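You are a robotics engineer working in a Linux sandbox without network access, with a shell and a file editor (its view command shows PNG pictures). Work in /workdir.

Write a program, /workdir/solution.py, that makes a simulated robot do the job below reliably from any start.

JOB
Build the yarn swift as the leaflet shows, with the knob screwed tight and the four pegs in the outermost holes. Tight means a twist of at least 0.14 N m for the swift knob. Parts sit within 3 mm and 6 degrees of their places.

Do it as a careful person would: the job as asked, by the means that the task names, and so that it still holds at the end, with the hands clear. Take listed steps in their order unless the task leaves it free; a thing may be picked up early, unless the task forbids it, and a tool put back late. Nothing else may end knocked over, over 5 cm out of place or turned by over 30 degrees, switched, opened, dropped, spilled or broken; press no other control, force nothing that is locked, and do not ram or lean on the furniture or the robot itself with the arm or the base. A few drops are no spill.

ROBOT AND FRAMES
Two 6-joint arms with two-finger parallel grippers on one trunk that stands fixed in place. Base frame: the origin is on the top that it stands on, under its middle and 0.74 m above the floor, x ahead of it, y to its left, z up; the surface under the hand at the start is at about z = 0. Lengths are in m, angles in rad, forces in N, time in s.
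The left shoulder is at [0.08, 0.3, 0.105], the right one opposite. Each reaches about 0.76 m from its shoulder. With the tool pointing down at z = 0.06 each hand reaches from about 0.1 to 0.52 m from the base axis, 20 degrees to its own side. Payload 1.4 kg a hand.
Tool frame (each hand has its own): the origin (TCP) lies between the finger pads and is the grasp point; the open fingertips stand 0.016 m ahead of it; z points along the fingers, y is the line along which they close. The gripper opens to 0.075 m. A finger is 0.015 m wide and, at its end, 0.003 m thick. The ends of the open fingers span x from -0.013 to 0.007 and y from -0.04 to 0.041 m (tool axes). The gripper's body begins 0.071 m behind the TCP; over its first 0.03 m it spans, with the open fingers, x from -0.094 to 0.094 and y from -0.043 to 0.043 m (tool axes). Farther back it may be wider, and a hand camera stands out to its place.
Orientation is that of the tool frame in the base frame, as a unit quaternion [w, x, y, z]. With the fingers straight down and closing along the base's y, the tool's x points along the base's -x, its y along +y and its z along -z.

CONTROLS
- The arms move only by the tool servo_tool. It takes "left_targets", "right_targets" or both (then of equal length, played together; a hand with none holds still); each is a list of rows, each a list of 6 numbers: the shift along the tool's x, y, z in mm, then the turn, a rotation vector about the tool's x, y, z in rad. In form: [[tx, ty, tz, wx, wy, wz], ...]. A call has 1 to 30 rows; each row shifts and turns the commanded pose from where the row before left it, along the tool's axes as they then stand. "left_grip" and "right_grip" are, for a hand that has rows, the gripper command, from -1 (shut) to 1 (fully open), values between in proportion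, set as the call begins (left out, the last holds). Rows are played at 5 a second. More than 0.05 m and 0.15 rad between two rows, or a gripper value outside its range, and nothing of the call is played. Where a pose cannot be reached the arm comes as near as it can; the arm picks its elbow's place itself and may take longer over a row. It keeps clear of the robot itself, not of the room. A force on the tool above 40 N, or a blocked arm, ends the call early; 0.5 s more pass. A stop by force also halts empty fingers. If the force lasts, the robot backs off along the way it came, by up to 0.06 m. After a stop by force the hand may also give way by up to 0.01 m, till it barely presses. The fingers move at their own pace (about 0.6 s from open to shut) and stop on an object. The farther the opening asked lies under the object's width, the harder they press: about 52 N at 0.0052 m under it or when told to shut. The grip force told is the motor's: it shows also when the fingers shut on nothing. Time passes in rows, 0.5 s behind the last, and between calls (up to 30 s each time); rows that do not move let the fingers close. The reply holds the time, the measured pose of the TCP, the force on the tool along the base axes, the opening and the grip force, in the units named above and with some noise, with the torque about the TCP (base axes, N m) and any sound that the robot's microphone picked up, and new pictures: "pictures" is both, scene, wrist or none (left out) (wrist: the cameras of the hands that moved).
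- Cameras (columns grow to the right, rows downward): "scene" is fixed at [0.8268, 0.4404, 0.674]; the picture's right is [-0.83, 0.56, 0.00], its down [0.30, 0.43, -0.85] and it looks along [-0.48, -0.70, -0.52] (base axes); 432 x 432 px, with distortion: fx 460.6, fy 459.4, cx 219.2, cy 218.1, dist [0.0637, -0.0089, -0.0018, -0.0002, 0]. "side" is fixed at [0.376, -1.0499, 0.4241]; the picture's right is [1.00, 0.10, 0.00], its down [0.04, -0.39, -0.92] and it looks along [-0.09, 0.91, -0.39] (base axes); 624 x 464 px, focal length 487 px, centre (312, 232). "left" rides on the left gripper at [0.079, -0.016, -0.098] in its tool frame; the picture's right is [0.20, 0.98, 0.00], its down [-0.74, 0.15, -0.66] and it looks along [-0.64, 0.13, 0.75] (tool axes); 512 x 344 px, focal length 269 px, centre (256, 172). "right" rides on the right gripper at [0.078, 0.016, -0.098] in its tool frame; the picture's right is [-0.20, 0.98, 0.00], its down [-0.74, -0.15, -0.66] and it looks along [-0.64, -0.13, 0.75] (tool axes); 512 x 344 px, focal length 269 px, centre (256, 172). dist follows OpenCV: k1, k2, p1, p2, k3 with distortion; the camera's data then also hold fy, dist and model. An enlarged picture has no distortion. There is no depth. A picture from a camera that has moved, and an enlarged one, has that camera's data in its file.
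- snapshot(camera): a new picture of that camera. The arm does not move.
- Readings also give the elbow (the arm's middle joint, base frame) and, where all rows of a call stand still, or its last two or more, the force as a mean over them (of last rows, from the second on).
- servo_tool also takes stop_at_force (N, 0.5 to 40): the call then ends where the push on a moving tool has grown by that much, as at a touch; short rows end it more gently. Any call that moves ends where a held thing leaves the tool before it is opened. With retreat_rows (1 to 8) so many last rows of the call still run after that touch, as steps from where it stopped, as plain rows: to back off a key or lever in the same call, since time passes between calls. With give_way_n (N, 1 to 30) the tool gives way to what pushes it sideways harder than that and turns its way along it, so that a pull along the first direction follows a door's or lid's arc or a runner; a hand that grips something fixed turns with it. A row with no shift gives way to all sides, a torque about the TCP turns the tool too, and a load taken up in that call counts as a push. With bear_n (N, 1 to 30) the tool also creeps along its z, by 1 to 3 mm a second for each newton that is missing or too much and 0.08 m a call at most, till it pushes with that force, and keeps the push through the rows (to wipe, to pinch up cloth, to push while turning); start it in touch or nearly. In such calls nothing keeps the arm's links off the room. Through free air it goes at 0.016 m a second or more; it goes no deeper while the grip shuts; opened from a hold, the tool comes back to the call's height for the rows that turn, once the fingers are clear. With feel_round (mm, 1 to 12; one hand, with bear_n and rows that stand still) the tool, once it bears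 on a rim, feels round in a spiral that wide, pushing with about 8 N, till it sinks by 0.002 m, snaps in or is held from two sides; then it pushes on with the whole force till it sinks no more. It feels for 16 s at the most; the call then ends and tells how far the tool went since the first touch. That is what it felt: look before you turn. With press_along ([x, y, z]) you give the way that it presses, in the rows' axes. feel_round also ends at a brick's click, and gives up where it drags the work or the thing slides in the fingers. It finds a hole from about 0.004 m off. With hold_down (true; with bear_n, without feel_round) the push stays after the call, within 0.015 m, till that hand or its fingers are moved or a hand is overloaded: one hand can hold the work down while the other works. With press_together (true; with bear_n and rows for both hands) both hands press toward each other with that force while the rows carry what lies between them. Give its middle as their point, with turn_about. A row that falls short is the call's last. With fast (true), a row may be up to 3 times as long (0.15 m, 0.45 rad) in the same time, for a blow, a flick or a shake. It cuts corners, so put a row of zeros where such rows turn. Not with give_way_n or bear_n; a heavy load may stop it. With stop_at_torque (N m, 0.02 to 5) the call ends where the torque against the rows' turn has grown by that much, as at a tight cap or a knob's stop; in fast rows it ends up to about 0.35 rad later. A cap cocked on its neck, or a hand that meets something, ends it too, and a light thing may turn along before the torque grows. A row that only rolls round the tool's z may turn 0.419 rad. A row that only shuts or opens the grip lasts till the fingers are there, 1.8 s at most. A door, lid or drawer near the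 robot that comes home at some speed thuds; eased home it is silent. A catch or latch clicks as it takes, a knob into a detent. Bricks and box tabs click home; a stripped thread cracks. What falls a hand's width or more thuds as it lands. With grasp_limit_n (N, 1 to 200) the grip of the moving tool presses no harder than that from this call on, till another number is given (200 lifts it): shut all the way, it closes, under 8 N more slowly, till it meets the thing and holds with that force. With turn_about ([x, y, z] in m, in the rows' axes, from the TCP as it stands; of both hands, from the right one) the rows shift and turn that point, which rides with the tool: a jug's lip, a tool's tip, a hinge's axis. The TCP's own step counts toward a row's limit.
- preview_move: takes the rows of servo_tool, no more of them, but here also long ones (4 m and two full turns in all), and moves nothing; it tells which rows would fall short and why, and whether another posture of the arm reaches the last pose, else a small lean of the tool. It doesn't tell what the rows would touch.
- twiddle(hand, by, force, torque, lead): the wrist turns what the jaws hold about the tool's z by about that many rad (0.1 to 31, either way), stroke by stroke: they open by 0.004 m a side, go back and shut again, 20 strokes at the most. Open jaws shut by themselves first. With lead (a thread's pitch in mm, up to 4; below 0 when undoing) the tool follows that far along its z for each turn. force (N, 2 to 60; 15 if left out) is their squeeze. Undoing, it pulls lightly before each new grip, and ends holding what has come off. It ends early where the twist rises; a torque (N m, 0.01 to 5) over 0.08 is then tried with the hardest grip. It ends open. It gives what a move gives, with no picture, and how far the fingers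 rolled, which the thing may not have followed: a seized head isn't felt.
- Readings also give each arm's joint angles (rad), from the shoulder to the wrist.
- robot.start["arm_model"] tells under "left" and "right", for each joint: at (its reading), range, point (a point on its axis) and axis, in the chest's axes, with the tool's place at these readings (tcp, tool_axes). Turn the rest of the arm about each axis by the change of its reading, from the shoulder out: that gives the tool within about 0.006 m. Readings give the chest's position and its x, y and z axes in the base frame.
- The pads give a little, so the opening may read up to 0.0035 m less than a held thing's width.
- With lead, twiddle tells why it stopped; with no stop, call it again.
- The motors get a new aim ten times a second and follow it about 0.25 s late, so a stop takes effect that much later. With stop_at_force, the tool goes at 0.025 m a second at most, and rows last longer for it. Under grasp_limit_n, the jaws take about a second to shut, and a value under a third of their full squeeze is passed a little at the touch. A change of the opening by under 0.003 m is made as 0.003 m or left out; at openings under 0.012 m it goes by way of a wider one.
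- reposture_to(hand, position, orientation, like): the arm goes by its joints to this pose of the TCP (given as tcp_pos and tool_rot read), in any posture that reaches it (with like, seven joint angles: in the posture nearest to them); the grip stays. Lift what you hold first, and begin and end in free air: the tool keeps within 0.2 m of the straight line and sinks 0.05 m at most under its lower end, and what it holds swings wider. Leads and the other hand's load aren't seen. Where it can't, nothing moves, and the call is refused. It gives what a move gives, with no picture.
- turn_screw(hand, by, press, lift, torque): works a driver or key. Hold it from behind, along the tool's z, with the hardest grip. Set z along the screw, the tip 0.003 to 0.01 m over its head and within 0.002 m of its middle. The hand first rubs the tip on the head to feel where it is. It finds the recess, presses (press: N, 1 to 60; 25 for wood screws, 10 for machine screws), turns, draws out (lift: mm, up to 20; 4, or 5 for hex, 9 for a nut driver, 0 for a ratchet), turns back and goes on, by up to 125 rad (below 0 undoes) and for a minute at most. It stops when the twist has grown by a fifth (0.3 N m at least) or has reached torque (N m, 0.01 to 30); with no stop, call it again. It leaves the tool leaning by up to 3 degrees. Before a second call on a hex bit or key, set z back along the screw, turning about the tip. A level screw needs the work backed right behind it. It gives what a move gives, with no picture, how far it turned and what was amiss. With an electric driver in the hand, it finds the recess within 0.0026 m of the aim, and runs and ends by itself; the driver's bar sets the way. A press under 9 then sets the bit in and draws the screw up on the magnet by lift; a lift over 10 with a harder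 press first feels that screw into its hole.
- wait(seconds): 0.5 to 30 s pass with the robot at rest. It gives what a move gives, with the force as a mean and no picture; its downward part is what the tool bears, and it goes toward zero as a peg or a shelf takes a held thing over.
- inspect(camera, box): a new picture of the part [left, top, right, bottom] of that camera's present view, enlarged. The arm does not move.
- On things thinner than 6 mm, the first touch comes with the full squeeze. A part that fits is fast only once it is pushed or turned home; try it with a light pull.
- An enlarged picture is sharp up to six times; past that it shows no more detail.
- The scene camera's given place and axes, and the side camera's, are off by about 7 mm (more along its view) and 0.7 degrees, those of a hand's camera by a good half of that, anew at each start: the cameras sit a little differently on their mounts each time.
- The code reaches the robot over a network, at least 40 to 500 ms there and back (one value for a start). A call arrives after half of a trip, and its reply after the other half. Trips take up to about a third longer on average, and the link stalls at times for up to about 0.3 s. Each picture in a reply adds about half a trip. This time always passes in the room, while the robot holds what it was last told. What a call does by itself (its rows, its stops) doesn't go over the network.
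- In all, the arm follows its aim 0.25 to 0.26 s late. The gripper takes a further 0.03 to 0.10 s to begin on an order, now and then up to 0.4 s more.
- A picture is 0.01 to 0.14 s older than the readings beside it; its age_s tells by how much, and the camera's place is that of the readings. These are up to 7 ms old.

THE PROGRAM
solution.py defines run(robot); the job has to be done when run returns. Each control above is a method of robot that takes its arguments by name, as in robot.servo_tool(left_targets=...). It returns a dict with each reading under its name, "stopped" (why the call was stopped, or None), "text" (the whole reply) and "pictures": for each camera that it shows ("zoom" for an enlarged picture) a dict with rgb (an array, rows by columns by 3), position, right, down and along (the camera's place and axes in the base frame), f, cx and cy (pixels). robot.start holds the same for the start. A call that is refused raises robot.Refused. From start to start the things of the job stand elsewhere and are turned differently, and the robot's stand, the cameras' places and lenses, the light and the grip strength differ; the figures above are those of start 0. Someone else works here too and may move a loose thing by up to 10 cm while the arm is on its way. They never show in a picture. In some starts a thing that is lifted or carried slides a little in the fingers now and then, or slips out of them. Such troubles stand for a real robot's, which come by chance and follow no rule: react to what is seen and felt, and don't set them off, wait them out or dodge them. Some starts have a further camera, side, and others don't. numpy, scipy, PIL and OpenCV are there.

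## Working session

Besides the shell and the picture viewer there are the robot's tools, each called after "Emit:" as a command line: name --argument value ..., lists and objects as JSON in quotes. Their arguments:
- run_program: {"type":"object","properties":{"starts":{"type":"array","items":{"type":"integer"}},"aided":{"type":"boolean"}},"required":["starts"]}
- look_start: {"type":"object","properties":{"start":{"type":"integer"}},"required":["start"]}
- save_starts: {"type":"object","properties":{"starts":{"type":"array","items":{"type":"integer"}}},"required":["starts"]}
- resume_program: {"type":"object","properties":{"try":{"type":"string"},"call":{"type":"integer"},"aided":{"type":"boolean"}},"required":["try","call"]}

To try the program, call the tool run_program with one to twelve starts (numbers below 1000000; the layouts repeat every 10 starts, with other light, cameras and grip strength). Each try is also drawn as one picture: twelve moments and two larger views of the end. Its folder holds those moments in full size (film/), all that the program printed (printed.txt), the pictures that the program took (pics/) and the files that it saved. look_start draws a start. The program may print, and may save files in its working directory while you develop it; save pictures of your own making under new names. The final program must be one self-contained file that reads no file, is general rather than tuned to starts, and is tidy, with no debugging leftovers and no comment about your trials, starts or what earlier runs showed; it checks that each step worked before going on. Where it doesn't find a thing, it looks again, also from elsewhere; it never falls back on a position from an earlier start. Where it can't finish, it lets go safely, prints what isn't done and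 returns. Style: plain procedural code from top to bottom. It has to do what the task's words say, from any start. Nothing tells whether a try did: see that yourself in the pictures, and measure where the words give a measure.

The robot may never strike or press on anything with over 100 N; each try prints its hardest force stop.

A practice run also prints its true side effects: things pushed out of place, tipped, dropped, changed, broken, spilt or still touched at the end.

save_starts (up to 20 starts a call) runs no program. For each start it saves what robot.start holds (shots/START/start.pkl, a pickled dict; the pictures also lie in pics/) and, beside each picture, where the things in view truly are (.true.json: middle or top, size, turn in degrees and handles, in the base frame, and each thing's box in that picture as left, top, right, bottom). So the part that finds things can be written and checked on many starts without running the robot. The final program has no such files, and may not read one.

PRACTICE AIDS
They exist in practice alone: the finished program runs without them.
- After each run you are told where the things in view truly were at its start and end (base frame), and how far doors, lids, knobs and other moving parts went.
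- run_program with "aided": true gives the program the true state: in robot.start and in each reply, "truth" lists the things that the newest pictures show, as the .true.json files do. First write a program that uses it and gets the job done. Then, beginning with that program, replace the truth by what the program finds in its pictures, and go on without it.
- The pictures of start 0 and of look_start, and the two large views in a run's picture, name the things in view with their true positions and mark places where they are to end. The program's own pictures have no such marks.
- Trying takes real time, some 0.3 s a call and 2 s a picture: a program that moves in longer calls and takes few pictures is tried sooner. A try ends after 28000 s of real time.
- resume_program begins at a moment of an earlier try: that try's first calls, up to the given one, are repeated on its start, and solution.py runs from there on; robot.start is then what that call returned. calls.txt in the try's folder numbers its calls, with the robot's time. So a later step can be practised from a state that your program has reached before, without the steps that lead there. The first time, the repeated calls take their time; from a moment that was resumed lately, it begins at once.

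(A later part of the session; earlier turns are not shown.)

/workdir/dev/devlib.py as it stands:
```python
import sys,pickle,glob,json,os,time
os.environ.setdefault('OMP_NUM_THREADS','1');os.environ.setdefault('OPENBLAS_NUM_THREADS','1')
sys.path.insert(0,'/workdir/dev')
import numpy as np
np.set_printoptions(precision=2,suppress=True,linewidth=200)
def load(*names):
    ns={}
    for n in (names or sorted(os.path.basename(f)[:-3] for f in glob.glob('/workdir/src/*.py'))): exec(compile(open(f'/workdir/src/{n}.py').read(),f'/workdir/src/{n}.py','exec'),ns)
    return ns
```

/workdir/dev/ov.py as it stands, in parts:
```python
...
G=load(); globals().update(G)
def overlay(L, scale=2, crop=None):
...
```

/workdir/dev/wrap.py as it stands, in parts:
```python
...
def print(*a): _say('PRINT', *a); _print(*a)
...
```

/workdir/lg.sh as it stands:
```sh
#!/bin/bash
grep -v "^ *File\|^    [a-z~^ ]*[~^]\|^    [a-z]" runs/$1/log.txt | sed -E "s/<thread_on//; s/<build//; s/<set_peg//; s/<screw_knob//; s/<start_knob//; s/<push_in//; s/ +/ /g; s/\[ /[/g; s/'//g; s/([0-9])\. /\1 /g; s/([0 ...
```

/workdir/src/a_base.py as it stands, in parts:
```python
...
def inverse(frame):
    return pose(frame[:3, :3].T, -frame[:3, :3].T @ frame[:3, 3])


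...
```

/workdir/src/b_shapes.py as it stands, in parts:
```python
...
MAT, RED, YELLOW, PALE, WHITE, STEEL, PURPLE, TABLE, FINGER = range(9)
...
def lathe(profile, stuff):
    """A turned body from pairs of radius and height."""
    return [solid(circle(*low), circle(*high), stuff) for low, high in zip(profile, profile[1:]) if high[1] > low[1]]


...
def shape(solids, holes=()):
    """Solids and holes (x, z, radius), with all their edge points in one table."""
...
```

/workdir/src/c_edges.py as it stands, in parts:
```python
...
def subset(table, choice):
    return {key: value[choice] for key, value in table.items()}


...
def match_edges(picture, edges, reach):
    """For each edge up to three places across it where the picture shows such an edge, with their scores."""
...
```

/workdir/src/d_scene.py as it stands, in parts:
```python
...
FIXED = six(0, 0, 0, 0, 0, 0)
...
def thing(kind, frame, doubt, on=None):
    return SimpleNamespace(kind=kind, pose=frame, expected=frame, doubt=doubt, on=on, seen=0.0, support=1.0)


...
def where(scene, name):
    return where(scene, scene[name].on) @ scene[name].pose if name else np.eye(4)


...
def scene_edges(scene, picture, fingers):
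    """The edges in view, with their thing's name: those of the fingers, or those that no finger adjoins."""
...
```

```bash
cd /workdir; ./lg.sh 028_start0 190 | sed -n 1,200p
```

```text
SURVEY c 17
 weigh lower arm as lower arm: 0.9 3255 at [352.2 -332.1 8 ]
 weigh lower arm as upper arm: 0.8 2530 at [352.2 -332.5 8 ]
 weigh upper arm as upper arm: 0.9 2370 at [415.2 -331.2 8 ]
 weigh upper arm as lower arm: 0.8 1906 at [415.1 -331.5 8 ]
 weigh foot as foot: 0.9 2203 at [224.4 -347.1 8 ]
 weigh foot as cross foot: 0.7 1197 at [223.4 -347.6 8 ]
 weigh cross foot as cross foot: 0.9 1576 at [250.5 -586.6 8 ]
 weigh cross foot as foot: 0.7 1019 at [249.8 -586.6 8 ]
 weigh rack as rack: 0.8 1168 at [295.1 -72.5 8 ]
 weigh knob as knob: 0.8 542 at [198.2 -172.3 8 ]
 weigh spacer as spacer: 0.9 531 at [169.9 -512.1 8 ]
 weigh peg 1 as peg: 0.9 542 at [213.6 -72.7 10 ]
 weigh peg 2 as peg: 0.9 618 at [267.8 -72.4 10 ]
 weigh peg 3 as peg: 0.9 616 at [323.1 -72.2 10 ]
 weigh peg 4 as peg: 0.9 476 at [377.9 -72.2 10 ]
#0 c20 pick<set_foot [None] w56.0 F[-1 -2 2] g[-0.5 0.8 -34.4 -0.8 -0.1 0.1] 
#1 c22 pick<set_foot [None] w56.0 F[-1 -2 2] g[-0.7 0.5 -18.7 0.0 -0.1 0.0] 
#2 c25 pick<set_foot [None] w35.7 F[0 -1 3] g[-0.1 -0.0 -0.3 0.0 -0.1 -0 ] 
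#3 c27 pick<set_foot [foot] w35.7 F[0 1 -4] g[-0.2 -0.0 -0.2 0.0 -0.1 0.0] 
#4 c29 carry_to<set_down<set_foot [foot] w35.7 F[-0 -0 1] [0.5 1.4 14.8 0.2 -0.3 0.1] 
#5 c32 set_down<set_foot [foot] w35.7 F[1 2 2] 
#6 c35 let_go<set_down<set_foot [None] w49.7 F[-1 -0 -2] 
#7 c38 pick [None] w55.6 F[1 0 2] g[-1.3 0.6 -33.4 -0.1 -0.1 0.1] 
#8 c41 pick [None] w55.6 F[-0 2 1] g[-0.3 -1.0 -20.7 0.2 -0.5 -0.1] 
#9 c47 pick [None] w35.6 F[1 0 -0] g[0.6 0.1 -0.5 0.3 0.3 -0.1] 
#10 c49 pick [cross foot] w35.4 F[1 1 -0] g[1.2 -0.6 -14.7 0.2 2.8 0.3] {cross foot: (80, 0.3)}
 STOP servo_tool stopped in row 1 (right hand): the held thing left the tool; the commanded pose is now the measured one
PRINT the move was stopped: stopped in row 1 (right hand): the held thing left the tool; the commanded pose is now the measured one
SURVEY c 68
 weigh lower arm as lower arm: 0.9 3314 at [351.9 -332.2 8 ]
 weigh lower arm as upper arm: 0.8 2542 at [352.0 -332.5 8 ]
 weigh upper arm as upper arm: 0.9 2640 at [415.7 -332.3 8 ]
 weigh upper arm as lower arm: 0.8 2005 at [415.6 -332.4 8 ]
 weigh foot as foot: 0.8 1307 at [223.5 -317.7 8 ]
 weigh foot as cross foot: 0.6 689 at [222.2 -316.8 8 ]
 weigh cross foot as cross foot: 0.9 1652 at [252.5 -586.9 8 ]
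 weigh cross foot as foot: 0.7 1029 at [252.1 -587.0 8 ]
 weigh rack as rack: 0.8 1171 at [295.3 -72.9 8 ]
 weigh knob as knob: 0.8 590 at [198.0 -172.8 8 ]
 weigh spacer as spacer: 0.9 484 at [170.1 -512.3 8 ]
 weigh peg 1 as peg: 0.9 487 at [213.7 -73.0 10 ]
 weigh peg 2 as peg: 0.9 619 at [268.1 -72.6 10 ]
 weigh peg 3 as peg: 0.9 602 at [323.0 -72.4 10 ]
 weigh peg 4 as peg: 0.9 477 at [378.0 -72.4 10 ]
#11 c71 pick [None] w56.0 F[-4 4 -1] g[-1.0 5 -34.8 -0.0 -0.2 0.2 ] 
#12 c73 pick [None] w56.0 F[-1 2 1] g[0.9 -1.1 -19.9 0.0 -0.3 -0.0] 
#13 c80 pick [None] w35.6 F[-4 4 1] g[0.0 0.0 0.0 0.1 0.4 0 ] 
#14 c82 pick [cross foot] w35.6 F[3 -2 -2] g[-0.3 -0.1 0.4 0.0 0.1 -0.1 ] 
#15 c84 carry_to [cross foot] w35.6 F[4 -1 -0] [2.9 -0.5 76.4 -0.5 -1.0 -0 ] 
#16 c86 push_in [cross foot] w35.6 F[-1 1 1] [0.9 0.0 54.0 0.0 -0.2 -0.1] 
#17 c88 dip_into [cross foot] w35.6 F[0 0 0] [-0.2 -0.1 46.2 1.4 2 0.0] try0 {upper arm: (30, 0.5)}
#18 c90 lower [cross foot] w35.6 F[4 -1 -0] [0.7 -0.0 45.6 -0.2 -0.3 0.0] {cross foot: (86, 0.5)}
#19 c92 lower [cross foot] w35.6 F[-1 2 6] [0.2 -0.1 41.9 -0.0 -0.0 0.0] 
#20 c94 lower [cross foot] w35.6 F[1 1 1] [0.1 -0.7 33.8 -0.0 0.4 -0.1] {upper arm: (21, 0.5)}
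#21 c96 lower [cross foot] w35.6 F[2 2 -0] [0.1 0.8 26.5 -0.1 -0.1 0.0] {upper arm: (22, 0.5)}
#22 c98 lower [cross foot] w35.6 F[1 1 1] [0.2 0.6 18.8 0.0 -0.0 0.0] {cross foot: (56, 0.4)}
#23 c100 lower [cross foot] w35.6 F[0 1 2] [0.4 0.0 10.1 0.0 0.0 0.3] {cross foot: (54, 0.5)}
#24 c102 lower [cross foot] w35.6 F[0 0 0] [0.4 0.0 2 0.0 0.1 0.3] 
#25 c105 let_go [None] w49.7 F[0 0 -2] 
#26 c109 pick [None] w63.6 F[1 -0 2] g[-1.9 -1.5 -22.7 -0.4 0.6 0.1] 
#27 c111 pick [None] w63.6 F[1 -3 0] g[-0.9 -1.4 -11.2 0.0 -0.0 -0.1] 
#28 c116 pick [None] w41.9 F[3 -2 -0] g[0 -0.3 0.3 0.0 -0.1 0.1] 
#29 c118 pick [spacer] w41.9 F[1 0 -3] g[0.1 -0.2 0.1 0.0 -0.3 0.2 ] 
#30 c121 carry_to [spacer] w41.3 F[3 -2 1] [1.0 0.3 57.9 0.0 -0.8 -0.2] 
#31 c123 push_in [spacer] w41.3 F[0 0 2] [-0.2 -0.6 43.1 -0.2 0.2 -0.0] 
#32 c125 dip_into [spacer] w41.3 F[-2 -1 -1] [-0.0 0.4 42.9 -0.2 0.3 0.3] try0 
#33 c127 dip_into [spacer] w41.2 F[-2 1 -2] [0.0 0.0 43.1 -0.2 0.2 0.2] try0 
#34 c129 dip_into [spacer] w41.2 F[-3 0 -2] [-0.9 -0.4 37.3 -0.2 2.2 0.2] try0 
#35 c131 lower [spacer] w41.2 F[2 2 1] [-0.6 -0.2 37.4 -0.2 0.1 0.1] 
#36 c133 lower [spacer] w41.2 F[1 2 2] [-0.7 -0.0 29.8 0.0 0.3 -0.0] 
#37 c135 lower [spacer] w41.2 F[-0 -1 2] [-0.5 0.1 22.3 -0 0.3 -0.0] 
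#38 c137 lower [spacer] w41.2 F[0 -0 2] [-0.6 0.1 15.3 -0.0 0.2 0.0] 
#39 c139 lower [spacer] w41.2 F[-0 1 2] [-0.6 0.0 8.4 0.0 0.1 0.1] 
#40 c141 lower [spacer] w41.2 F[0 2 2] [-0.9 0.0 2.2 0.1 0.4 0.0] 
#41 c143 lower [spacer] w41.2 F[2 -0 4] [-0.3 -0.2 0.5 0.1 -0.2 0.0] 
#42 c146 let_go [None] w55.3 F[-1 -1 -2] 
#43 c149 pick [None] w50.2 F[-4 1 1] g[0.6 0.1 -32.7 -0.2 0.2 -0.1 ] {spacer: (53, 0.5)}
#44 c151 pick [None] w50.2 F[-1 -0 2] g[-0.6 -0.8 -18.1 0.2 -0.1 -0.0] {cross foot: (23, 0.0), spacer: (16, 0.1)}
#45 c155 pick [None] w29.6 F[-1 -1 4] g[-0.4 -0.0 0.4 0.1 -0.0 -0.0] 
#46 c157 pick [lower arm] w29.6 F[0 -1 -4] g[-0.7 -0.2 0.8 0.0 -0.1 -0.0] {cross foot: (23, 0.0), spacer: (16, 0.2)}
#47 c159 carry_to [lower arm] w29.6 F[-0 -0 0] [3.1 -1.1 41.1 0.5 -0.6 0.0] 
#48 c161 push_in [lower arm] w29.6 F[-1 -1 0] [3.3 0.1 30.3 -0.1 -0.2 0.3] {lower arm: (201, 0.5)}
#49 c163 dip_into [lower arm] w29.6 F[-1 -0 0] [0.9 -0.5 30.5 -0.5 0.5 0.3] try0 {lower arm: (201, 0.5)}
#50 c165 dip_into [lower arm] w29.6 F[3 -2 0] [0.4 0.2 31.5 -0.2 0.1 0.3] try0 
#51 c167 dip_into [lower arm] w29.6 F[-1 -1 -0] [-1.1 -0.5 24.9 -1.4 2.3 0.3] try0 
#52 c169 lower [lower arm] w29.6 F[2 -0 -0] [0.1 -0.1 25.2 0.2 -0.1 -0.0] 
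#53 c171 lower [lower arm] w29.6 F[0 -1 1] [0.1 -0.7 17.4 -0.2 0.0 -0.0] {spacer: (19, 0.4)}
#54 c173 lower [lower arm] w29.6 F[-0 -2 1] [0.1 0.1 9.6 -0.1 -0.0 0.0] {lower arm: (170, 0.5)}
#55 c175 lower [lower arm] w29.6 F[1 1 -0] [0.0 0.1 0.9 -0.1 -0.2 0.1 ] 
#56 c178 let_go [None] w43.6 F[0 2 -2] 
#57 c182 pick [None] w49.7 F[-0 -0 2] g[-2.9 0.9 -34.7 0.0 0.2 0.2] 
#58 c184 pick [None] w49.7 F[-1 1 2] g[-2.5 1.3 -18.5 0 -0.1 0.0] 
#59 c187 pick [None] w29.6 F[1 2 4] g[-0.1 -0.1 -1.2 0.2 -0.1 -0.3] 
#60 c189 pick [upper arm] w29.6 F[0 1 -5] g[-0.3 0.0 -1.0 0.1 -0.2 -0.5] 
#61 c191 carry_to [upper arm] w29.6 F[2 -0 0] [2.1 -0.1 42.2 -0.3 -0.8 0.3] 
#62 c193 push_in [upper arm] w29.6 F[-1 -0 0] [1.0 -0.1 21.3 0.0 -0.2 0.1] {foot: (12, 0.4)}
#63 c195 dip_into [upper arm] w29.6 F[-1 1 0] [0.1 -0.9 20.8 0.0 -0.2 -0.3] try0 {foot: (12, 0.4)}
#64 c197 dip_into [upper arm] w29.6 F[3 1 -1] [0.3 -0.7 22.3 -0.2 -0.7 -0.7] try0 {foot: (12, 0.4)}
#65 c199 dip_into [upper arm] w29.6 F[-0 0 0] [-1.5 0.7 15.8 1.1 1.4 -1.0] try0 {foot: (12, 0.4)}
#66 c201 lower [upper arm] w29.6 F[4 -0 0] [-1.1 0.0 15.6 0.0 -0.1 -0.3] {foot: (12, 0.4)}
#67 c203 lower [upper arm] w29.6 F[0 -0 2] [-1.4 0.1 11.6 0.1 0.1 -0.1] {foot: (23, 0.4)}
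#68 c205 lower [upper arm] w29.6 F[0 -1 9] [-1.5 0.0 11.6 -0.0 0.2 -0.3] {foot: (13, 0.4)}
#69 c207 lower [upper arm] w29.6 F[-3 -0 -4] [-0.2 0.7 11.8 0.5 -0 0.3] {foot: (13, 0.4)}
#70 c209 lower [upper arm] w29.6 F[1 -0 0] [-0.2 0.6 3.0 0.2 0.4 0.1] {foot: (25, 0.4)}
#71 c211 lower [upper arm] w29.6 F[3 2 2] [-1.2 0.2 1.8 -0.1 -0.1 -0.0] {foot: (26, 0.4)}
#72 c214 let_go [None] w43.6 F[0 2 -2] {foot: (12, 0.3)}
#73 c217 pick [None] w51.6 F[-0 -0 2] g[1.6 4.0 -34.1 0.0 0.1 0.5] {cross foot: (31, 0.4)}
#74 c219 pick [None] w51.6 F[-1 1 1] g[2.1 -1.0 -19.3 0.0 0.3 0.1 ] {cross foot: (33, 0.4)}
#75 c225 pick [None] w30.6 F[-0 0 4] g[0.5 0.1 0.7 -0.3 0.0 -0.0] {cross foot: (43, 0.5)}
#76 c227 pick [knob] w30.6 F[1 0 -3] g[1.9 0.1 -0.4 -0.3 -0.7 -0.0] {cross foot: (33, 0.4)}
#77 c229 carry_to [knob] w30.6 F[2 2 1] [-0.9 -1.1 27.7 -1.1 -0.8 0.0] {foot: (11, 0.1), cross foot: (17, 0.3)}
#78 c231 start_knob [knob] w30.6 F[-0 -2 2] try0 {lower arm: (18, 0.4), foot: (11, 0.1), cross foot: (18, 0.3)}
#79 c233 dip_into [knob] w30.6 F[-0 -2 1] [-1.3 -0.5 12.6 0.5 -0.4 0.2] try0 {lower arm: (13, 0.3), foot: (11, 0.1), cross foot: (18, 0.4)}
#80 c235 dip_into [knob] w30.6 F[3 -1 2] [-0.3 -0.4 13.9 -0.2 -0.0 -0.1 ] try0 {foot: (11, 0.1), cross foot: (18, 0.4)}
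#81 c237 dip_into [knob] w30.4 F[-2 -1 4] [0.5 -0.7 8.9 1.4 -0.4 -0.1] try0 {lower arm: (18, 0.5), foot: (11, 0.1), cross foot: (19, 0.4)}
#82 c240 start_knob [knob] w30.4 F[4 2 2] try0 {foot: (18, 0.4), cross foot: (18, 0.4)}
#83 c242 comes_along [knob] w30.4 F[2 -0 -3] {foot: (18, 0.4), cross foot: (19, 0.4), knob: (86, 0.5)}
#84 c244 comes_along [knob] w30.4 F[-3 1 5] {foot: (18, 0.4), cross foot: (19, 0.4)}
#85 c249 regrip_knob [None] w44.5 F[3 -1 2] {foot: (36, 0.5)}
#86 c257 regrip_knob [None] w44.2 F[3 -2 2] {foot: (37, 0.5)}
#87 c265 regrip_knob [None] w44.3 F[3 -1 1] {foot: (36, 0.5)}
#88 c267 regrip_knob [None] w44.3 F[-1 -0 1] {foot: (37, 0.5)}
#89 c269 regrip_knob [None] w44.3 F[2 -1 1] {foot: (20, 0.5)}
#90 c277 regrip_knob [None] w43.9 F[3 -2 2] {foot: (37, 0.5)}
#91 c285 regrip_knob [None] w43.9 F[3 -0 1] {foot: (37, 0.5)}
#92 c293 regrip_knob [None] w43.9 F[3 -1 0] {foot: (37, 0.5)}
#93 c295 regrip_knob [None] w43.9 F[-1 -1 0] {foot: (36, 0.5)}
#94 c303 regrip_knob [None] w44.1 F[3 0 2] {foot: (37, 0.5)}
#95 c305 regrip_knob [None] w44.1 F[1 -1 1] {foot: (37, 0.5)}
#96 c307 regrip_knob [None] w44.1 F[0 -1 1] {foot: (20, 0.5)}
#97 c315 regrip_knob [None] w44.3 F[3 -1 2] {foot: (38, 0.5)}
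#98 c323 regrip_knob [None] w44.3 F[1 -1 1] {foot: (38, 0.5)}
#99 c325 regrip_knob [None] w44.3 F[2 -1 1] {foot: (38, 0.5)}
#100 c327 regrip_knob [None] w44.3 F[3 -1 2] {foot: (35, 0.5)}
#101 c335 regrip_knob [None] w43.9 F[2 -0 1] {foot: (38, 0.5)}
#102 c337 regrip_knob [None] w43.9 F[3 -0 1] {foot: (35, 0.5)}
#103 c345 regrip_knob [None] w43.9 F[4 -1 2] {foot: (36, 0.5)}
 STOP servo_tool stopped in row 30 (right hand): the torque grew by the amount asked; the commanded pose is now the measured one
#104 c352 regrip_knob [None] w44.5 F[3 -1 1] {lower arm: (94, 0.0), foot: (30, 0.0)}
PRINT the foot is not where it was
SURVEY c 371
 weigh knob as knob: 0.8 967 at [0.0 -0 51.6]
 weigh rack as rack: 0.8 1132 at [295.4 -71.6 8 ]
 weigh peg 1 as peg: 0.9 493 at [213.3 -71.7 10 ]
 weigh peg 2 as peg: 0.9 634 at [268.0 -71.4 10 ]
 weigh peg 3 as peg: 0.9 583 at [323.0 -71.1 10 ]
 weigh peg 4 as peg: 0.9 472 at [377.8 -70.9 10 ]
#105 c376 regrip_knob [None] w45.0 F[2 -0 0] {upper arm: (31, 0.5), foot: (52, 0.0)}
PRINT the foot is not where it was
SURVEY c 394
 weigh knob as knob: 0.9 985 at [0.1 -0.0 51.5]
 weigh rack as rack: 0.8 1102 at [294.6 -71.2 8 ]
 weigh peg 1 as peg: 0.9 499 at [212.8 -71.6 10 ]
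 weigh peg 2 as peg: 0.9 632 at [267.5 -71.1 10 ]
 weigh peg 3 as peg: 0.9 612 at [322.4 -70.7 10 ]
 weigh peg 4 as peg: 0.9 459 at [377.1 -70.6 10 ]
#106 c399 regrip_knob [None] w45.0 F[3 -1 1] {upper arm: (31, 0.3), foot: (44, 0.0)}
PRINT the foot is not where it was
SURVEY c 418
 weigh knob as knob: 0.8 865 at [-0.0 0.2 50.9]
 weigh rack as rack: 0.8 1106 at [295.8 -72.1 8 ]
 weigh peg 1 as peg: 0.9 551 at [214.0 -72.2 10 ]
 weigh peg 2 as peg: 0.9 641 at [268.7 -71.9 10 ]
 weigh peg 3 as peg: 0.9 602 at [323.8 -71.7 10 ]
 weigh peg 4 as peg: 0.9 442 at [378.5 -71.9 10 ]
#107 c423 regrip_knob [None] w45.6 F[2 -1 1] {upper arm: (31, 0.3), foot: (37, 0.4)}
#108 c425 regrip_knob [None] w45.6 F[-4 1 -2] {upper arm: (31, 0.3), foot: (42, 0.5)}
#109 c427 regrip_knob [None] w45.6 F[-1 -1 -2] {foot: (42, 0.5)}
#110 c429 regrip_knob [None] w45.6 F[-3 1 -2] {upper arm: (31, 0.4), foot: (42, 0.5)}
 STOP servo_tool stopped in row 7 (right hand): the torque grew by the amount asked; the commanded pose is now the measured one
#111 c436 regrip_knob [None] w43.9 F[3 -0 2] {foot: (20, 0.4)}
#112 c438 regrip_knob [None] w43.9 F[-0 1 2] {foot: (20, 0.4), cross foot: (11, 0.5)}
 torque 0.1 13.4
 torque 0.1 12.1
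 torque 0.1 11.4
 torque 0.1 12.5
 torque 0.1 13.1
 torque 0.2 12.6
 torque 0.2 13.1
 torque 0.2 11.5
 torque 0.2 12.7
 torque 0.3 11.5
 torque 0.3 11.2
 torque 0.4 11.9
 torque -0.0 2.1
 torque -0.0 0.3
#113 c455 screw_knob [None] w43.9 F[0 0 -3] {foot: (32, 0.5)}
#114 c458 pick [None] w37.1 F[1 0 2] g[-15.4 7.6 -36.5 -0.0 1.0 -0.7] 
#115 c463 pick [None] w37.1 F[-1 1 2] g[-9.1 1.8 -25.6 -0.2 -0.1 -0.1] {peg 1: (63, 0.4)}
#116 c466 pick [None] w15.1 F[-2 -0 3] g[0.8 0.2 0.4 0.1 -0.0 -0.2] {peg 1: (57, 0.3), peg 3: (68, 0.5)}
#117 c468 pick [peg 1] w15.1 F[-0 1 -2] g[9.3 0.8 -3.8 0.3 -11.9 -0.3] 
#118 c471 carry_to [peg 1] w15.1 F[2 -1 2] [-3.7 -13.1 32.0 0.3 -0.9 -0.3] {lower arm: (12, 0.5), foot: (22, 0.0), cross foot: (84, 0.2), knob: (76, 0.0)}
#119 c473 push_in [peg 1] w15.1 F[-2 -0 2] [0.8 -4.2 20.9 0.5 -0.6 0.4] {upper arm: (107, 0.6), foot: (22, 0.0), cross foot: (97, 0.2), knob: (71, 0.0)}
#120 c475 dip_into [peg 1] w15.1 F[0 -1 2] [-2.0 -5.4 19.6 0.4 -0.3 -1.5] try0 {foot: (25, 0.0), cross foot: (97, 0.2), knob: (73, 0.0)}
#121 c477 dip_into [peg 1] w15.1 F[-1 -1 0] [-0.2 -1 17.2 -0.2 -0.4 -0.2 ] try0 {upper arm: (93, 0.5), foot: (24, 0.0), cross foot: (95, 0.2), knob: (69, 0.0)}
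#122 c479 dip_into [peg 1] w15.1 F[0 -0 0] [-0.3 0.4 8.7 4.4 -0 0.2 ] try0 {foot: (24, 0.0), cross foot: (94, 0.2), knob: (64, 0.0), spacer: (12, 0.0)}
#123 c481 lower [peg 1] w15.1 F[-2 -0 2] [-0.2 -0.5 9.6 0.1 -0.2 -0.2] {foot: (25, 0.0), cross foot: (100, 0.2), knob: (67, 0.0), spacer: (10, 0.0)}
#124 c483 lower [peg 1] w15.1 F[-3 -0 2] [1.6 -1.2 5.7 -0.5 0.4 0.4] {upper arm: (97, 0.5), foot: (25, 0.0), cross foot: (97, 0.2), knob: (64, 0.0)}
#125 c485 lower [peg 1] w15.1 F[2 -1 1] [2.1 -1.2 5.1 0.8 0.1 0.6 ] {upper arm: (95, 0.5), foot: (25, 0.0), cross foot: (96, 0.0), knob: (63, 0.0), spacer: (10, 0.0)}
```

```bash
cd /workdir; python dev/ov.py runs/028_start0 /tmp/o.png 1.5 100,0,440,300 115 116 117 121 124 140; ./lg.sh 028_start0 190 | sed -n 201,260p | cut -c1-120
```

```text
#126 c487 lower [peg 1] w15.1 F[3 -2 1] [1.8 -1.0 5.4 0.7 -0.2 0.0] {foot: (25, 0.0), cross foot: (96, 0.1), knob: (63, 
#127 c489 lower [peg 1] w15.1 F[2 -2 3] [2.1 -1.1 5.4 0.3 -0.2 0.2] {upper arm: (94, 0.5), foot: (25, 0.0), cross foot: 
#128 c491 lower [peg 1] w15.1 F[2 -2 3] [2.3 -1.3 5.2 -0.2 -0.3 0.2 ] {upper arm: (94, 0.5), foot: (25, 0.0), cross foot
#129 c493 lower [peg 1] w15.1 F[4 -2 2] [2.6 -1.3 5.2 -0.0 -0.6 0.0] {upper arm: (94, 0.5), foot: (25, 0.0), cross foot:
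#130 c495 lower [peg 1] w15.1 F[1 0 1] [3.1 -1.3 5.0 -0.0 -0.8 -0.1] {upper arm: (97, 0.5), foot: (25, 0.0), cross foot:
#131 c497 lower [peg 1] w15.1 F[-2 -0 0] [2.4 -1.2 5.3 -0.3 -0.6 0.6] {upper arm: (94, 0.5), foot: (25, 0.0), cross foot
#132 c499 lower [peg 1] w15.1 F[-2 -0 2] [1.9 -1.1 5.5 0.2 -0.4 -1.0] {upper arm: (103, 0.5), foot: (25, 0.0), cross foo
#133 c501 lower [peg 1] w15.1 F[4 -1 2] [1.7 -1.2 5.6 -0.0 -0.3 -0.4] {upper arm: (103, 0.5), foot: (25, 0.0), cross foo
#134 c503 lower [peg 1] w15.1 F[3 -2 1] [2.1 -1.2 5.4 -0.0 -0.5 -0.2] {upper arm: (91, 0.5), foot: (25, 0.0), cross foot
#135 c505 lower [peg 1] w15.1 F[0 -2 2] [1.9 -1.2 5.5 -0.2 -0.6 0.0] {upper arm: (91, 0.6), foot: (25, 0.0), cross foot:
#136 c507 lower [peg 1] w15.1 F[-2 1 1] [2.3 -1.2 5.1 -0.1 -0.1 0.2] {upper arm: (94, 0.5), foot: (25, 0.0), cross foot:
#137 c509 lower [peg 1] w15.1 F[4 -2 1] [2.0 -1.2 5.4 -0.2 -0.3 0.2] {upper arm: (91, 0.5), foot: (25, 0.0), cross foot:
#138 c511 lower [peg 1] w15.1 F[3 0 2] [1.9 -1.3 5.5 -0.1 -0.5 0.2] {upper arm: (91, 0.6), foot: (25, 0.0), cross foot: 
#139 c513 lower [peg 1] w15.1 F[1 -0 1] [2.2 -1.2 5.4 0.2 -0.6 -0.6] {upper arm: (105, 0.5), foot: (25, 0.0), cross foot
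#140 c515 lower [peg 1] w15.1 F[-1 0 2] [1.9 -1.2 5.4 -0.4 -0.3 0.7] {foot: (25, 0.0), cross foot: (96, 0.1), knob: (63,
#141 c517 lower [peg 1] w15.1 F[2 -1 0] [2 -1.2 5.5 -0.0 -0.4 -0.2] {upper arm: (91, 0.5), foot: (25, 0.0), cross foot: 
#142 c519 lower [peg 1] w15.1 F[4 -2 2] [1.5 -1.2 5.8 0.0 -0.5 -0.4] {upper arm: (101, 0.5), foot: (25, 0.0), cross foot
#143 c521 lower [peg 1] w15.1 F[-0 -0 2] [1.4 -1.1 5.7 -0.6 -0.1 1.0] {foot: (24, 0.0), cross foot: (95, 0.1), knob: (63
#144 c523 lower [peg 1] w15.1 F[2 -1 1] [2.1 -0.8 5.0 0.7 -0.1 -0.2 ] {foot: (25, 0.0), cross foot: (96, 0.1), knob: (64
#145 c525 lower [peg 1] w15.1 F[2 -3 2] [1.0 -1.1 5.7 0.3 -0.4 -0.5] {board: (77, 0.5), upper arm: (101, 0.5), foot: (25
#146 c527 lower [peg 1] w15.1 F[-2 -0 5] [3.4 -1.2 3.5 -0.6 0.0 1.0] {upper arm: (100, 0.5), foot: (25, 0.0), cross foot
#147 c529 lower [peg 1] w15.1 F[6 -0 -2] [2.5 -0.6 4.4 1 -0.4 0.0] {upper arm: (94, 0.5), foot: (25, 0.0), cross foot: (
#148 c531 lower [peg 1] w15.1 F[2 -2 3] [1.3 -0.8 5.1 0.3 -0.5 -0.1] {upper arm: (86, 0.5), foot: (25, 0.0), cross foot:
#149 c533 lower [peg 1] w15.1 F[-3 -1 5] [3.5 -1.0 3.1 -0.2 -0.1 0.7 ] {upper arm: (99, 0.5), foot: (25, 0.0), cross foo
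#150 c536 let_go [None] w29.1 F[-0 2 -3] {upper arm: (81, 0.0), foot: (24, 0.0), cross foot: (97, 0.0), knob: (73, 0.0),
#151 c540 pick [None] w37.1 F[0 -1 8] g[-28.2 21.2 -51.4 -1.9 -4.1 0.4] {board: (269, 0.0), rack: (12, 0.1), peg 2: (63,
PRINT the peg 2 is not where it was
SURVEY c 559
 weigh peg 1 as peg: 0.0 -254 at [-180.0 0.0 0.9]
 weigh knob as knob: 0.7 532 at [-0 -0.0 51.7]
 weigh rack as rack: 0.8 1185 at [293.5 -72.1 8 ]
 weigh peg 1 as peg: 0.0 -613 at [211.0 -72.6 10 ]
 weigh peg 1 as peg: 0.9 634 at [266.0 -71.6 10 ]
 weigh peg 2 as peg: 0.9 692 at [320.9 -71.3 10 ]
 weigh peg 3 as peg: 0.9 356 at [375.9 -71.0 10 ]
#152 c563 pick [None] w37.8 F[0 0 2] g[2.9 6.3 -47.7 -1.1 -1.1 -0.2] {cross foot: (28, 0.5), peg 1: (57, 0.5)}
#153 c567 pick [None] w37.8 F[-3 -3 -1] g[-8.4 0.0 -28.2 -0.5 0.0 -0.0] {cross foot: (31, 0.5), rack: (12, 0.1), peg 1: 
#154 c574 pick [None] w15.1 F[-0 2 -0] g[-1.5 -0.0 0.4 -0.4 -0.6 0.2] {cross foot: (35, 0.5), peg 1: (58, 0.3)}
#155 c576 pick [peg 1] w15.1 F[0 1 -3] g[-0.4 0.0 0.7 -0.3 -1.0 0.2] {cross foot: (32, 0.5), peg 1: (55, 0.5)}
#156 c579 carry_to [peg 1] w15.1 F[0 -1 2] [9.3 11.1 35.4 1.6 -1.3 -0.5] {upper arm: (38, 0.1), peg 1: (55, 0.3)}
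PRINT the upper arm is not where it was
Traceback (most recent call last):
<run_path>.Setback: the upper arm is not where it was

During handling of the above exception, another exception occurred:

Traceback (most recent call last):
KeyError: still holding

PRINT KeyError: still holding
```

View /tmp/o.png

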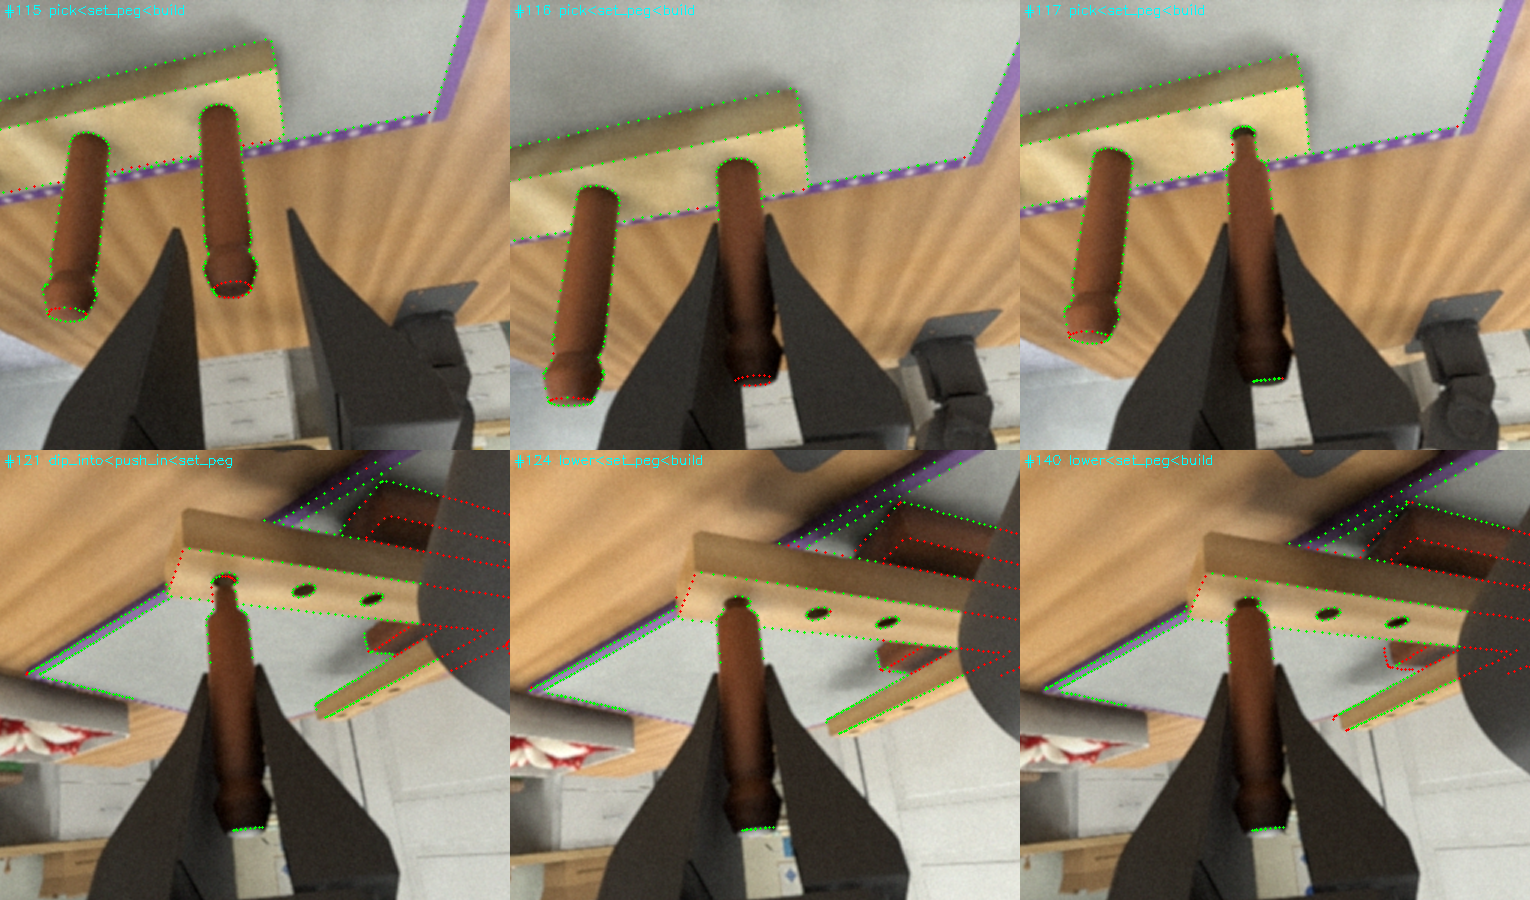

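```bash
cd /workdir; python dev/ov.py runs/028_start0 /tmp/o.png 3.5 205,70,295,280 116 117 121 155 156; ls runs/028_start0 runs/028_start0/film | head -50; cat runs/028_start0/pics/$(ls runs/028_start0/pics | grep true | tail -1) 2>/dev/null | head -c 1500
```

```text
runs/028_start0:
calls.txt
film
film.png
log.pkl
log.txt
moves.pkl
pics
printed.txt
solution.py
surv.pkl

runs/028_start0/film:
00_0s.png
01_41s.png
02_91s.png
03_133s.png
04_202s.png
05_285s.png
06_398s.png
07_556s.png
08_788s.png
09_922s.png
10_1081s.png
11_1251s.png
```

View /tmp/o.png

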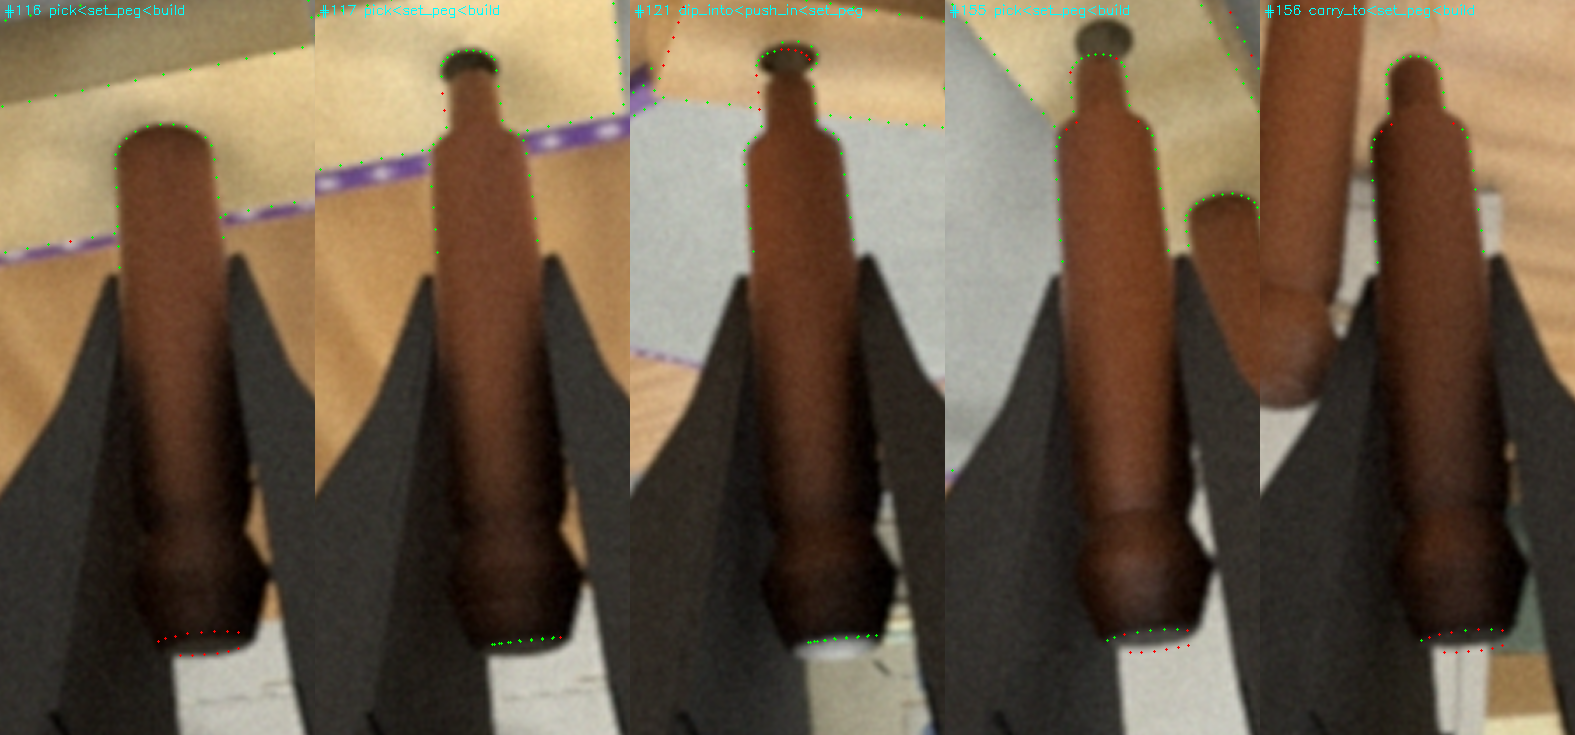

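```bash
cd /workdir; cat dev/devlib.py; cat > dev/t15.py <<'E'
import sys, pickle; sys.path.insert(0,'/workdir/dev')
from ov import *
st, LOG, calls = pickle.load(open('runs/028_start0/log.pkl','rb'))
ims=[]
for ref, idx in ((116,(116,118,119,122)),(154,(154,155,156))):
    sc=LOG[ref]['scene']; inhand=inverse(sc['hand'].pose)@where(sc,'peg 1')
    for i in idx:
        L=dict(LOG[i]); L['scene']={**L['scene'],'peg 1':thing('peg',inhand,FIXED,'hand')}
        ims.append(overlay(L,5,(215,75,260,150)))
cv2.imwrite('/tmp/o.png',np.hstack(ims))
for t in LOG[-1]['truth']:
    print(t)
E
python dev/t15.py | cut -c1-250
```

```text
import sys,pickle,glob,json,os,time
os.environ.setdefault('OMP_NUM_THREADS','1');os.environ.setdefault('OPENBLAS_NUM_THREADS','1')
sys.path.insert(0,'/workdir/dev')
import numpy as np
np.set_printoptions(precision=2,suppress=True,linewidth=200)
def load(*names):
    ns={}
    for n in (names or sorted(os.path.basename(f)[:-3] for f in glob.glob('/workdir/src/*.py'))): exec(compile(open(f'/workdir/src/{n}.py').read(),f'/workdir/src/{n}.py','exec'),ns)
    return ns
{'name': 'swift foot', 'centre': [0.23, -0.327, 0.038], 'size': [0.22, 0.036, 0.06], 'yaw': 122.0, 'tilt': 0, 'foot_top_z': [0.008, 0.069]}
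{'name': 'cross foot', 'centre': [0.23, -0.327, 0.018], 'size': [0.22, 0.036, 0.02], 'yaw': -148.0, 'tilt': 180, 'foot_top_z': [0.008, 0.028]}
{'name': 'nylon spacer', 'centre': [0.23, -0.327, 0.034], 'size': [0.044, 0.042, 0.012], 'yaw': -48.0, 'tilt': 0, 'foot_top_z': [0.028, 0.04]}
{'name': 'swift arm', 'centre': [0.23, -0.327, 0.049], 'size': [0.4, 0.03, 0.018], 'yaw': 123.0, 'tilt': 0, 'foot_top_z': [0.04, 0.058]}
{'name': 'swift arm', 'centre': [0.23, -0.327, 0.05], 'size': [0.4, 0.03, 0.018], 'yaw': 33.0, 'tilt': 176, 'foot_top_z': [0.039, 0.06]}
{'name': 'yarn peg', 'centre': [0.388, -0.075, 0.056], 'size': [0.017, 0.017, 0.092], 'yaw': -90.0, 'tilt': 0, 'foot_top_z': [0.01, 0.102]}
{'name': 'yarn peg', 'centre': [0.333, -0.075, 0.056], 'size': [0.017, 0.017, 0.092], 'yaw': -90.0, 'tilt': 0, 'foot_top_z': [0.01, 0.102]}
{'name': 'yarn peg', 'centre': [0.076, -0.436, 0.123], 'size': [0.017, 0.017, 0.092], 'yaw': 150.0, 'tilt': 2, 'foot_top_z': [0.076, 0.169]}
{'name': 'yarn peg', 'centre': [0.073, -0.42, 0.089], 'size': [0.017, 0.017, 0.092], 'yaw': 137.0, 'tilt': 10, 'foot_top_z': [0.042, 0.136]}
{'name': 'swift knob', 'centre': [0.23, -0.327, 0.071], 'size': [0.032, 0.032, 0.023], 'yaw': -44.0, 'tilt': 0, 'foot_top_z': [0.06, 0.083]}
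{'name': 'yarn swift leaflet', 'centre': [-0.141, -0.308, 0.133], 'size': [0.42, 0.193, 0.265], 'yaw': 95.0, 'tilt': 0, 'foot_top_z': [0.0, 0.265]}
{'name': 'swift parts board', 'centre': [0.288, -0.35, 0.013], 'size': [0.64, 0.34, 0.026], 'yaw': 90.0, 'tilt': 0, 'foot_top_z': [0.0, 0.026]}
{'name': 'napkin tray', 'centre': [0.073, -0.775, 0.02], 'size': [0.175, 0.35, 0.04], 'yaw': 90.0, 'tilt': 0, 'foot_top_z': [0.0, 0.04]}
{'name': 'red napkin', 'centre': [0.155, -0.774, 0.022], 'corners': [[0.244, -0.859, 0.019], [0.245, -0.694, 0.004], [0.076, -0.693, 0.031], [0.08, -0.859, 0.039]], 'top_z': 0.069, 'own_corners': [[0.244, -0.859, 0.019], [0.245, -0.694, 0.004], [0.07
{'name': 'blue napkin', 'centre': [-0.01, -0.777, 0.021], 'corners': [[0.064, -0.859, 0.004], [0.067, -0.695, 0.042], [-0.095, -0.691, 0.029], [-0.075, -0.859, 0.004]], 'top_z': 0.054, 'own_corners': [[0.064, -0.859, 0.004], [0.067, -0.695, 0.042], [
```

View /tmp/o.png

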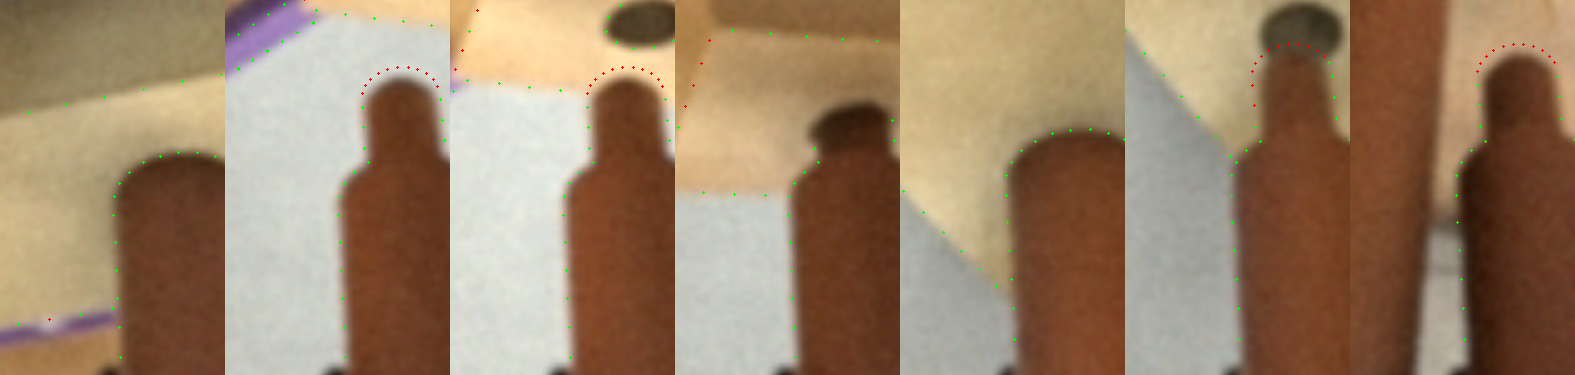

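```bash
cd /workdir; cat > dev/t16.py <<'E'
import sys, pickle; sys.path.insert(0,'/workdir/dev')
from ov import *
st, LOG, calls = pickle.load(open('runs/028_start0/log.pkl','rb'))
for i in (116,117,121,122,124,140,149,150,151,152):
    print(i,[(t['centre'],t['tilt']) for t in LOG[i]['truth'] if t['name']=='yarn peg' and t['centre'][0]<0.25 or t['name']=='swift arm'], [t['yaw'] for t in LOG[i]['truth'] if t['name'] in('swift arm','swift foot')])
res=[]
for r in (4.0,4.2,4.4,4.6):
  for c,h in ((0,0.01),(1,1),(1,2),(1.5,1.5),(1.5,3),(2,2)):
    G['SHAPES']['peg']=shape(lathe([(r-c,0),(r,h),(r, 16), (7.85, 16), (7.85, 73), (6.5, 78.5), (8.7, 83.6), (6, 91.6)], RED))
    e_all=[]
    for ref, idx in ((116,(118,119)),(154,(156,))):
        sc=LOG[ref]['scene']; inhand=inverse(sc['hand'].pose)@where(sc,'peg 1')
        for i in idx:
            s={**LOG[i]['scene'],'peg 1':thing('peg',inhand,FIXED,'hand')}
            e=scene_edges(s,LOG[i]['picture'],False); e=subset(e,(e['name']=='peg 1')&(e['local'][:,2]<0.0155))
            off,sco=match_edges(LOG[i]['picture'],e,4); e_all+=list(off[:,0][sco[:,0]>0.3])
    res.append((np.sqrt(np.mean(np.square(e_all))),r,c,h,len(e_all)))
for x in sorted(res)[:6]: print(x)
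E
python dev/t16.py
```

```text
116 [([0.23, -0.327, 0.049], 0), ([0.23, -0.327, 0.049], 180), ([0.223, -0.075, 0.056], 0)] [122.0, 121.0, 32.0]
117 [([0.23, -0.327, 0.049], 0), ([0.23, -0.327, 0.049], 180), ([0.223, -0.076, 0.076], 0)] [122.0, 121.0, 32.0]
121 [([0.23, -0.327, 0.049], 0), ([0.23, -0.327, 0.049], 180), ([0.07, -0.419, 0.107], 13)] [122.0, 121.0, 32.0]
122 [([0.23, -0.327, 0.049], 0), ([0.23, -0.327, 0.049], 180), ([0.069, -0.421, 0.098], 13)] [122.0, 122.0, 32.0]
124 [([0.23, -0.327, 0.049], 0), ([0.23, -0.327, 0.05], 179), ([0.072, -0.422, 0.093], 12)] [122.0, 122.0, 33.0]
140 [([0.23, -0.327, 0.049], 0), ([0.23, -0.327, 0.05], 177), ([0.069, -0.42, 0.089], 14)] [122.0, 122.0, 33.0]
149 [([0.23, -0.327, 0.049], 1), ([0.23, -0.327, 0.05], 175), ([0.069, -0.421, 0.082], 15)] [122.0, 122.0, 33.0]
150 [([0.23, -0.327, 0.049], 0), ([0.23, -0.327, 0.049], 180), ([0.079, -0.426, 0.088], 0)] [122.0, 123.0, 33.0]
151 [([0.23, -0.327, 0.049], 0), ([0.23, -0.327, 0.049], 180), ([0.079, -0.426, 0.088], 0)] [122.0, 123.0, 33.0]
152 [([0.23, -0.327, 0.049], 0), ([0.23, -0.327, 0.049], 180), ([0.079, -0.426, 0.088], 0)] [122.0, 123.0, 33.0]
(np.float64(0.24607008640804975), 4.2, 1.5, 1.5, 78)
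(np.float64(0.2739243129423828), 4.0, 1, 1, 78)
(np.float64(0.37288387798693906), 4.0, 1.5, 1.5, 78)
(np.float64(0.4217857160090044), 4.4, 1.5, 1.5, 78)
(np.float64(0.43555663845888004), 4.4, 2, 2, 78)
(np.float64(0.44353029618655465), 4.4, 1, 2, 105)
```

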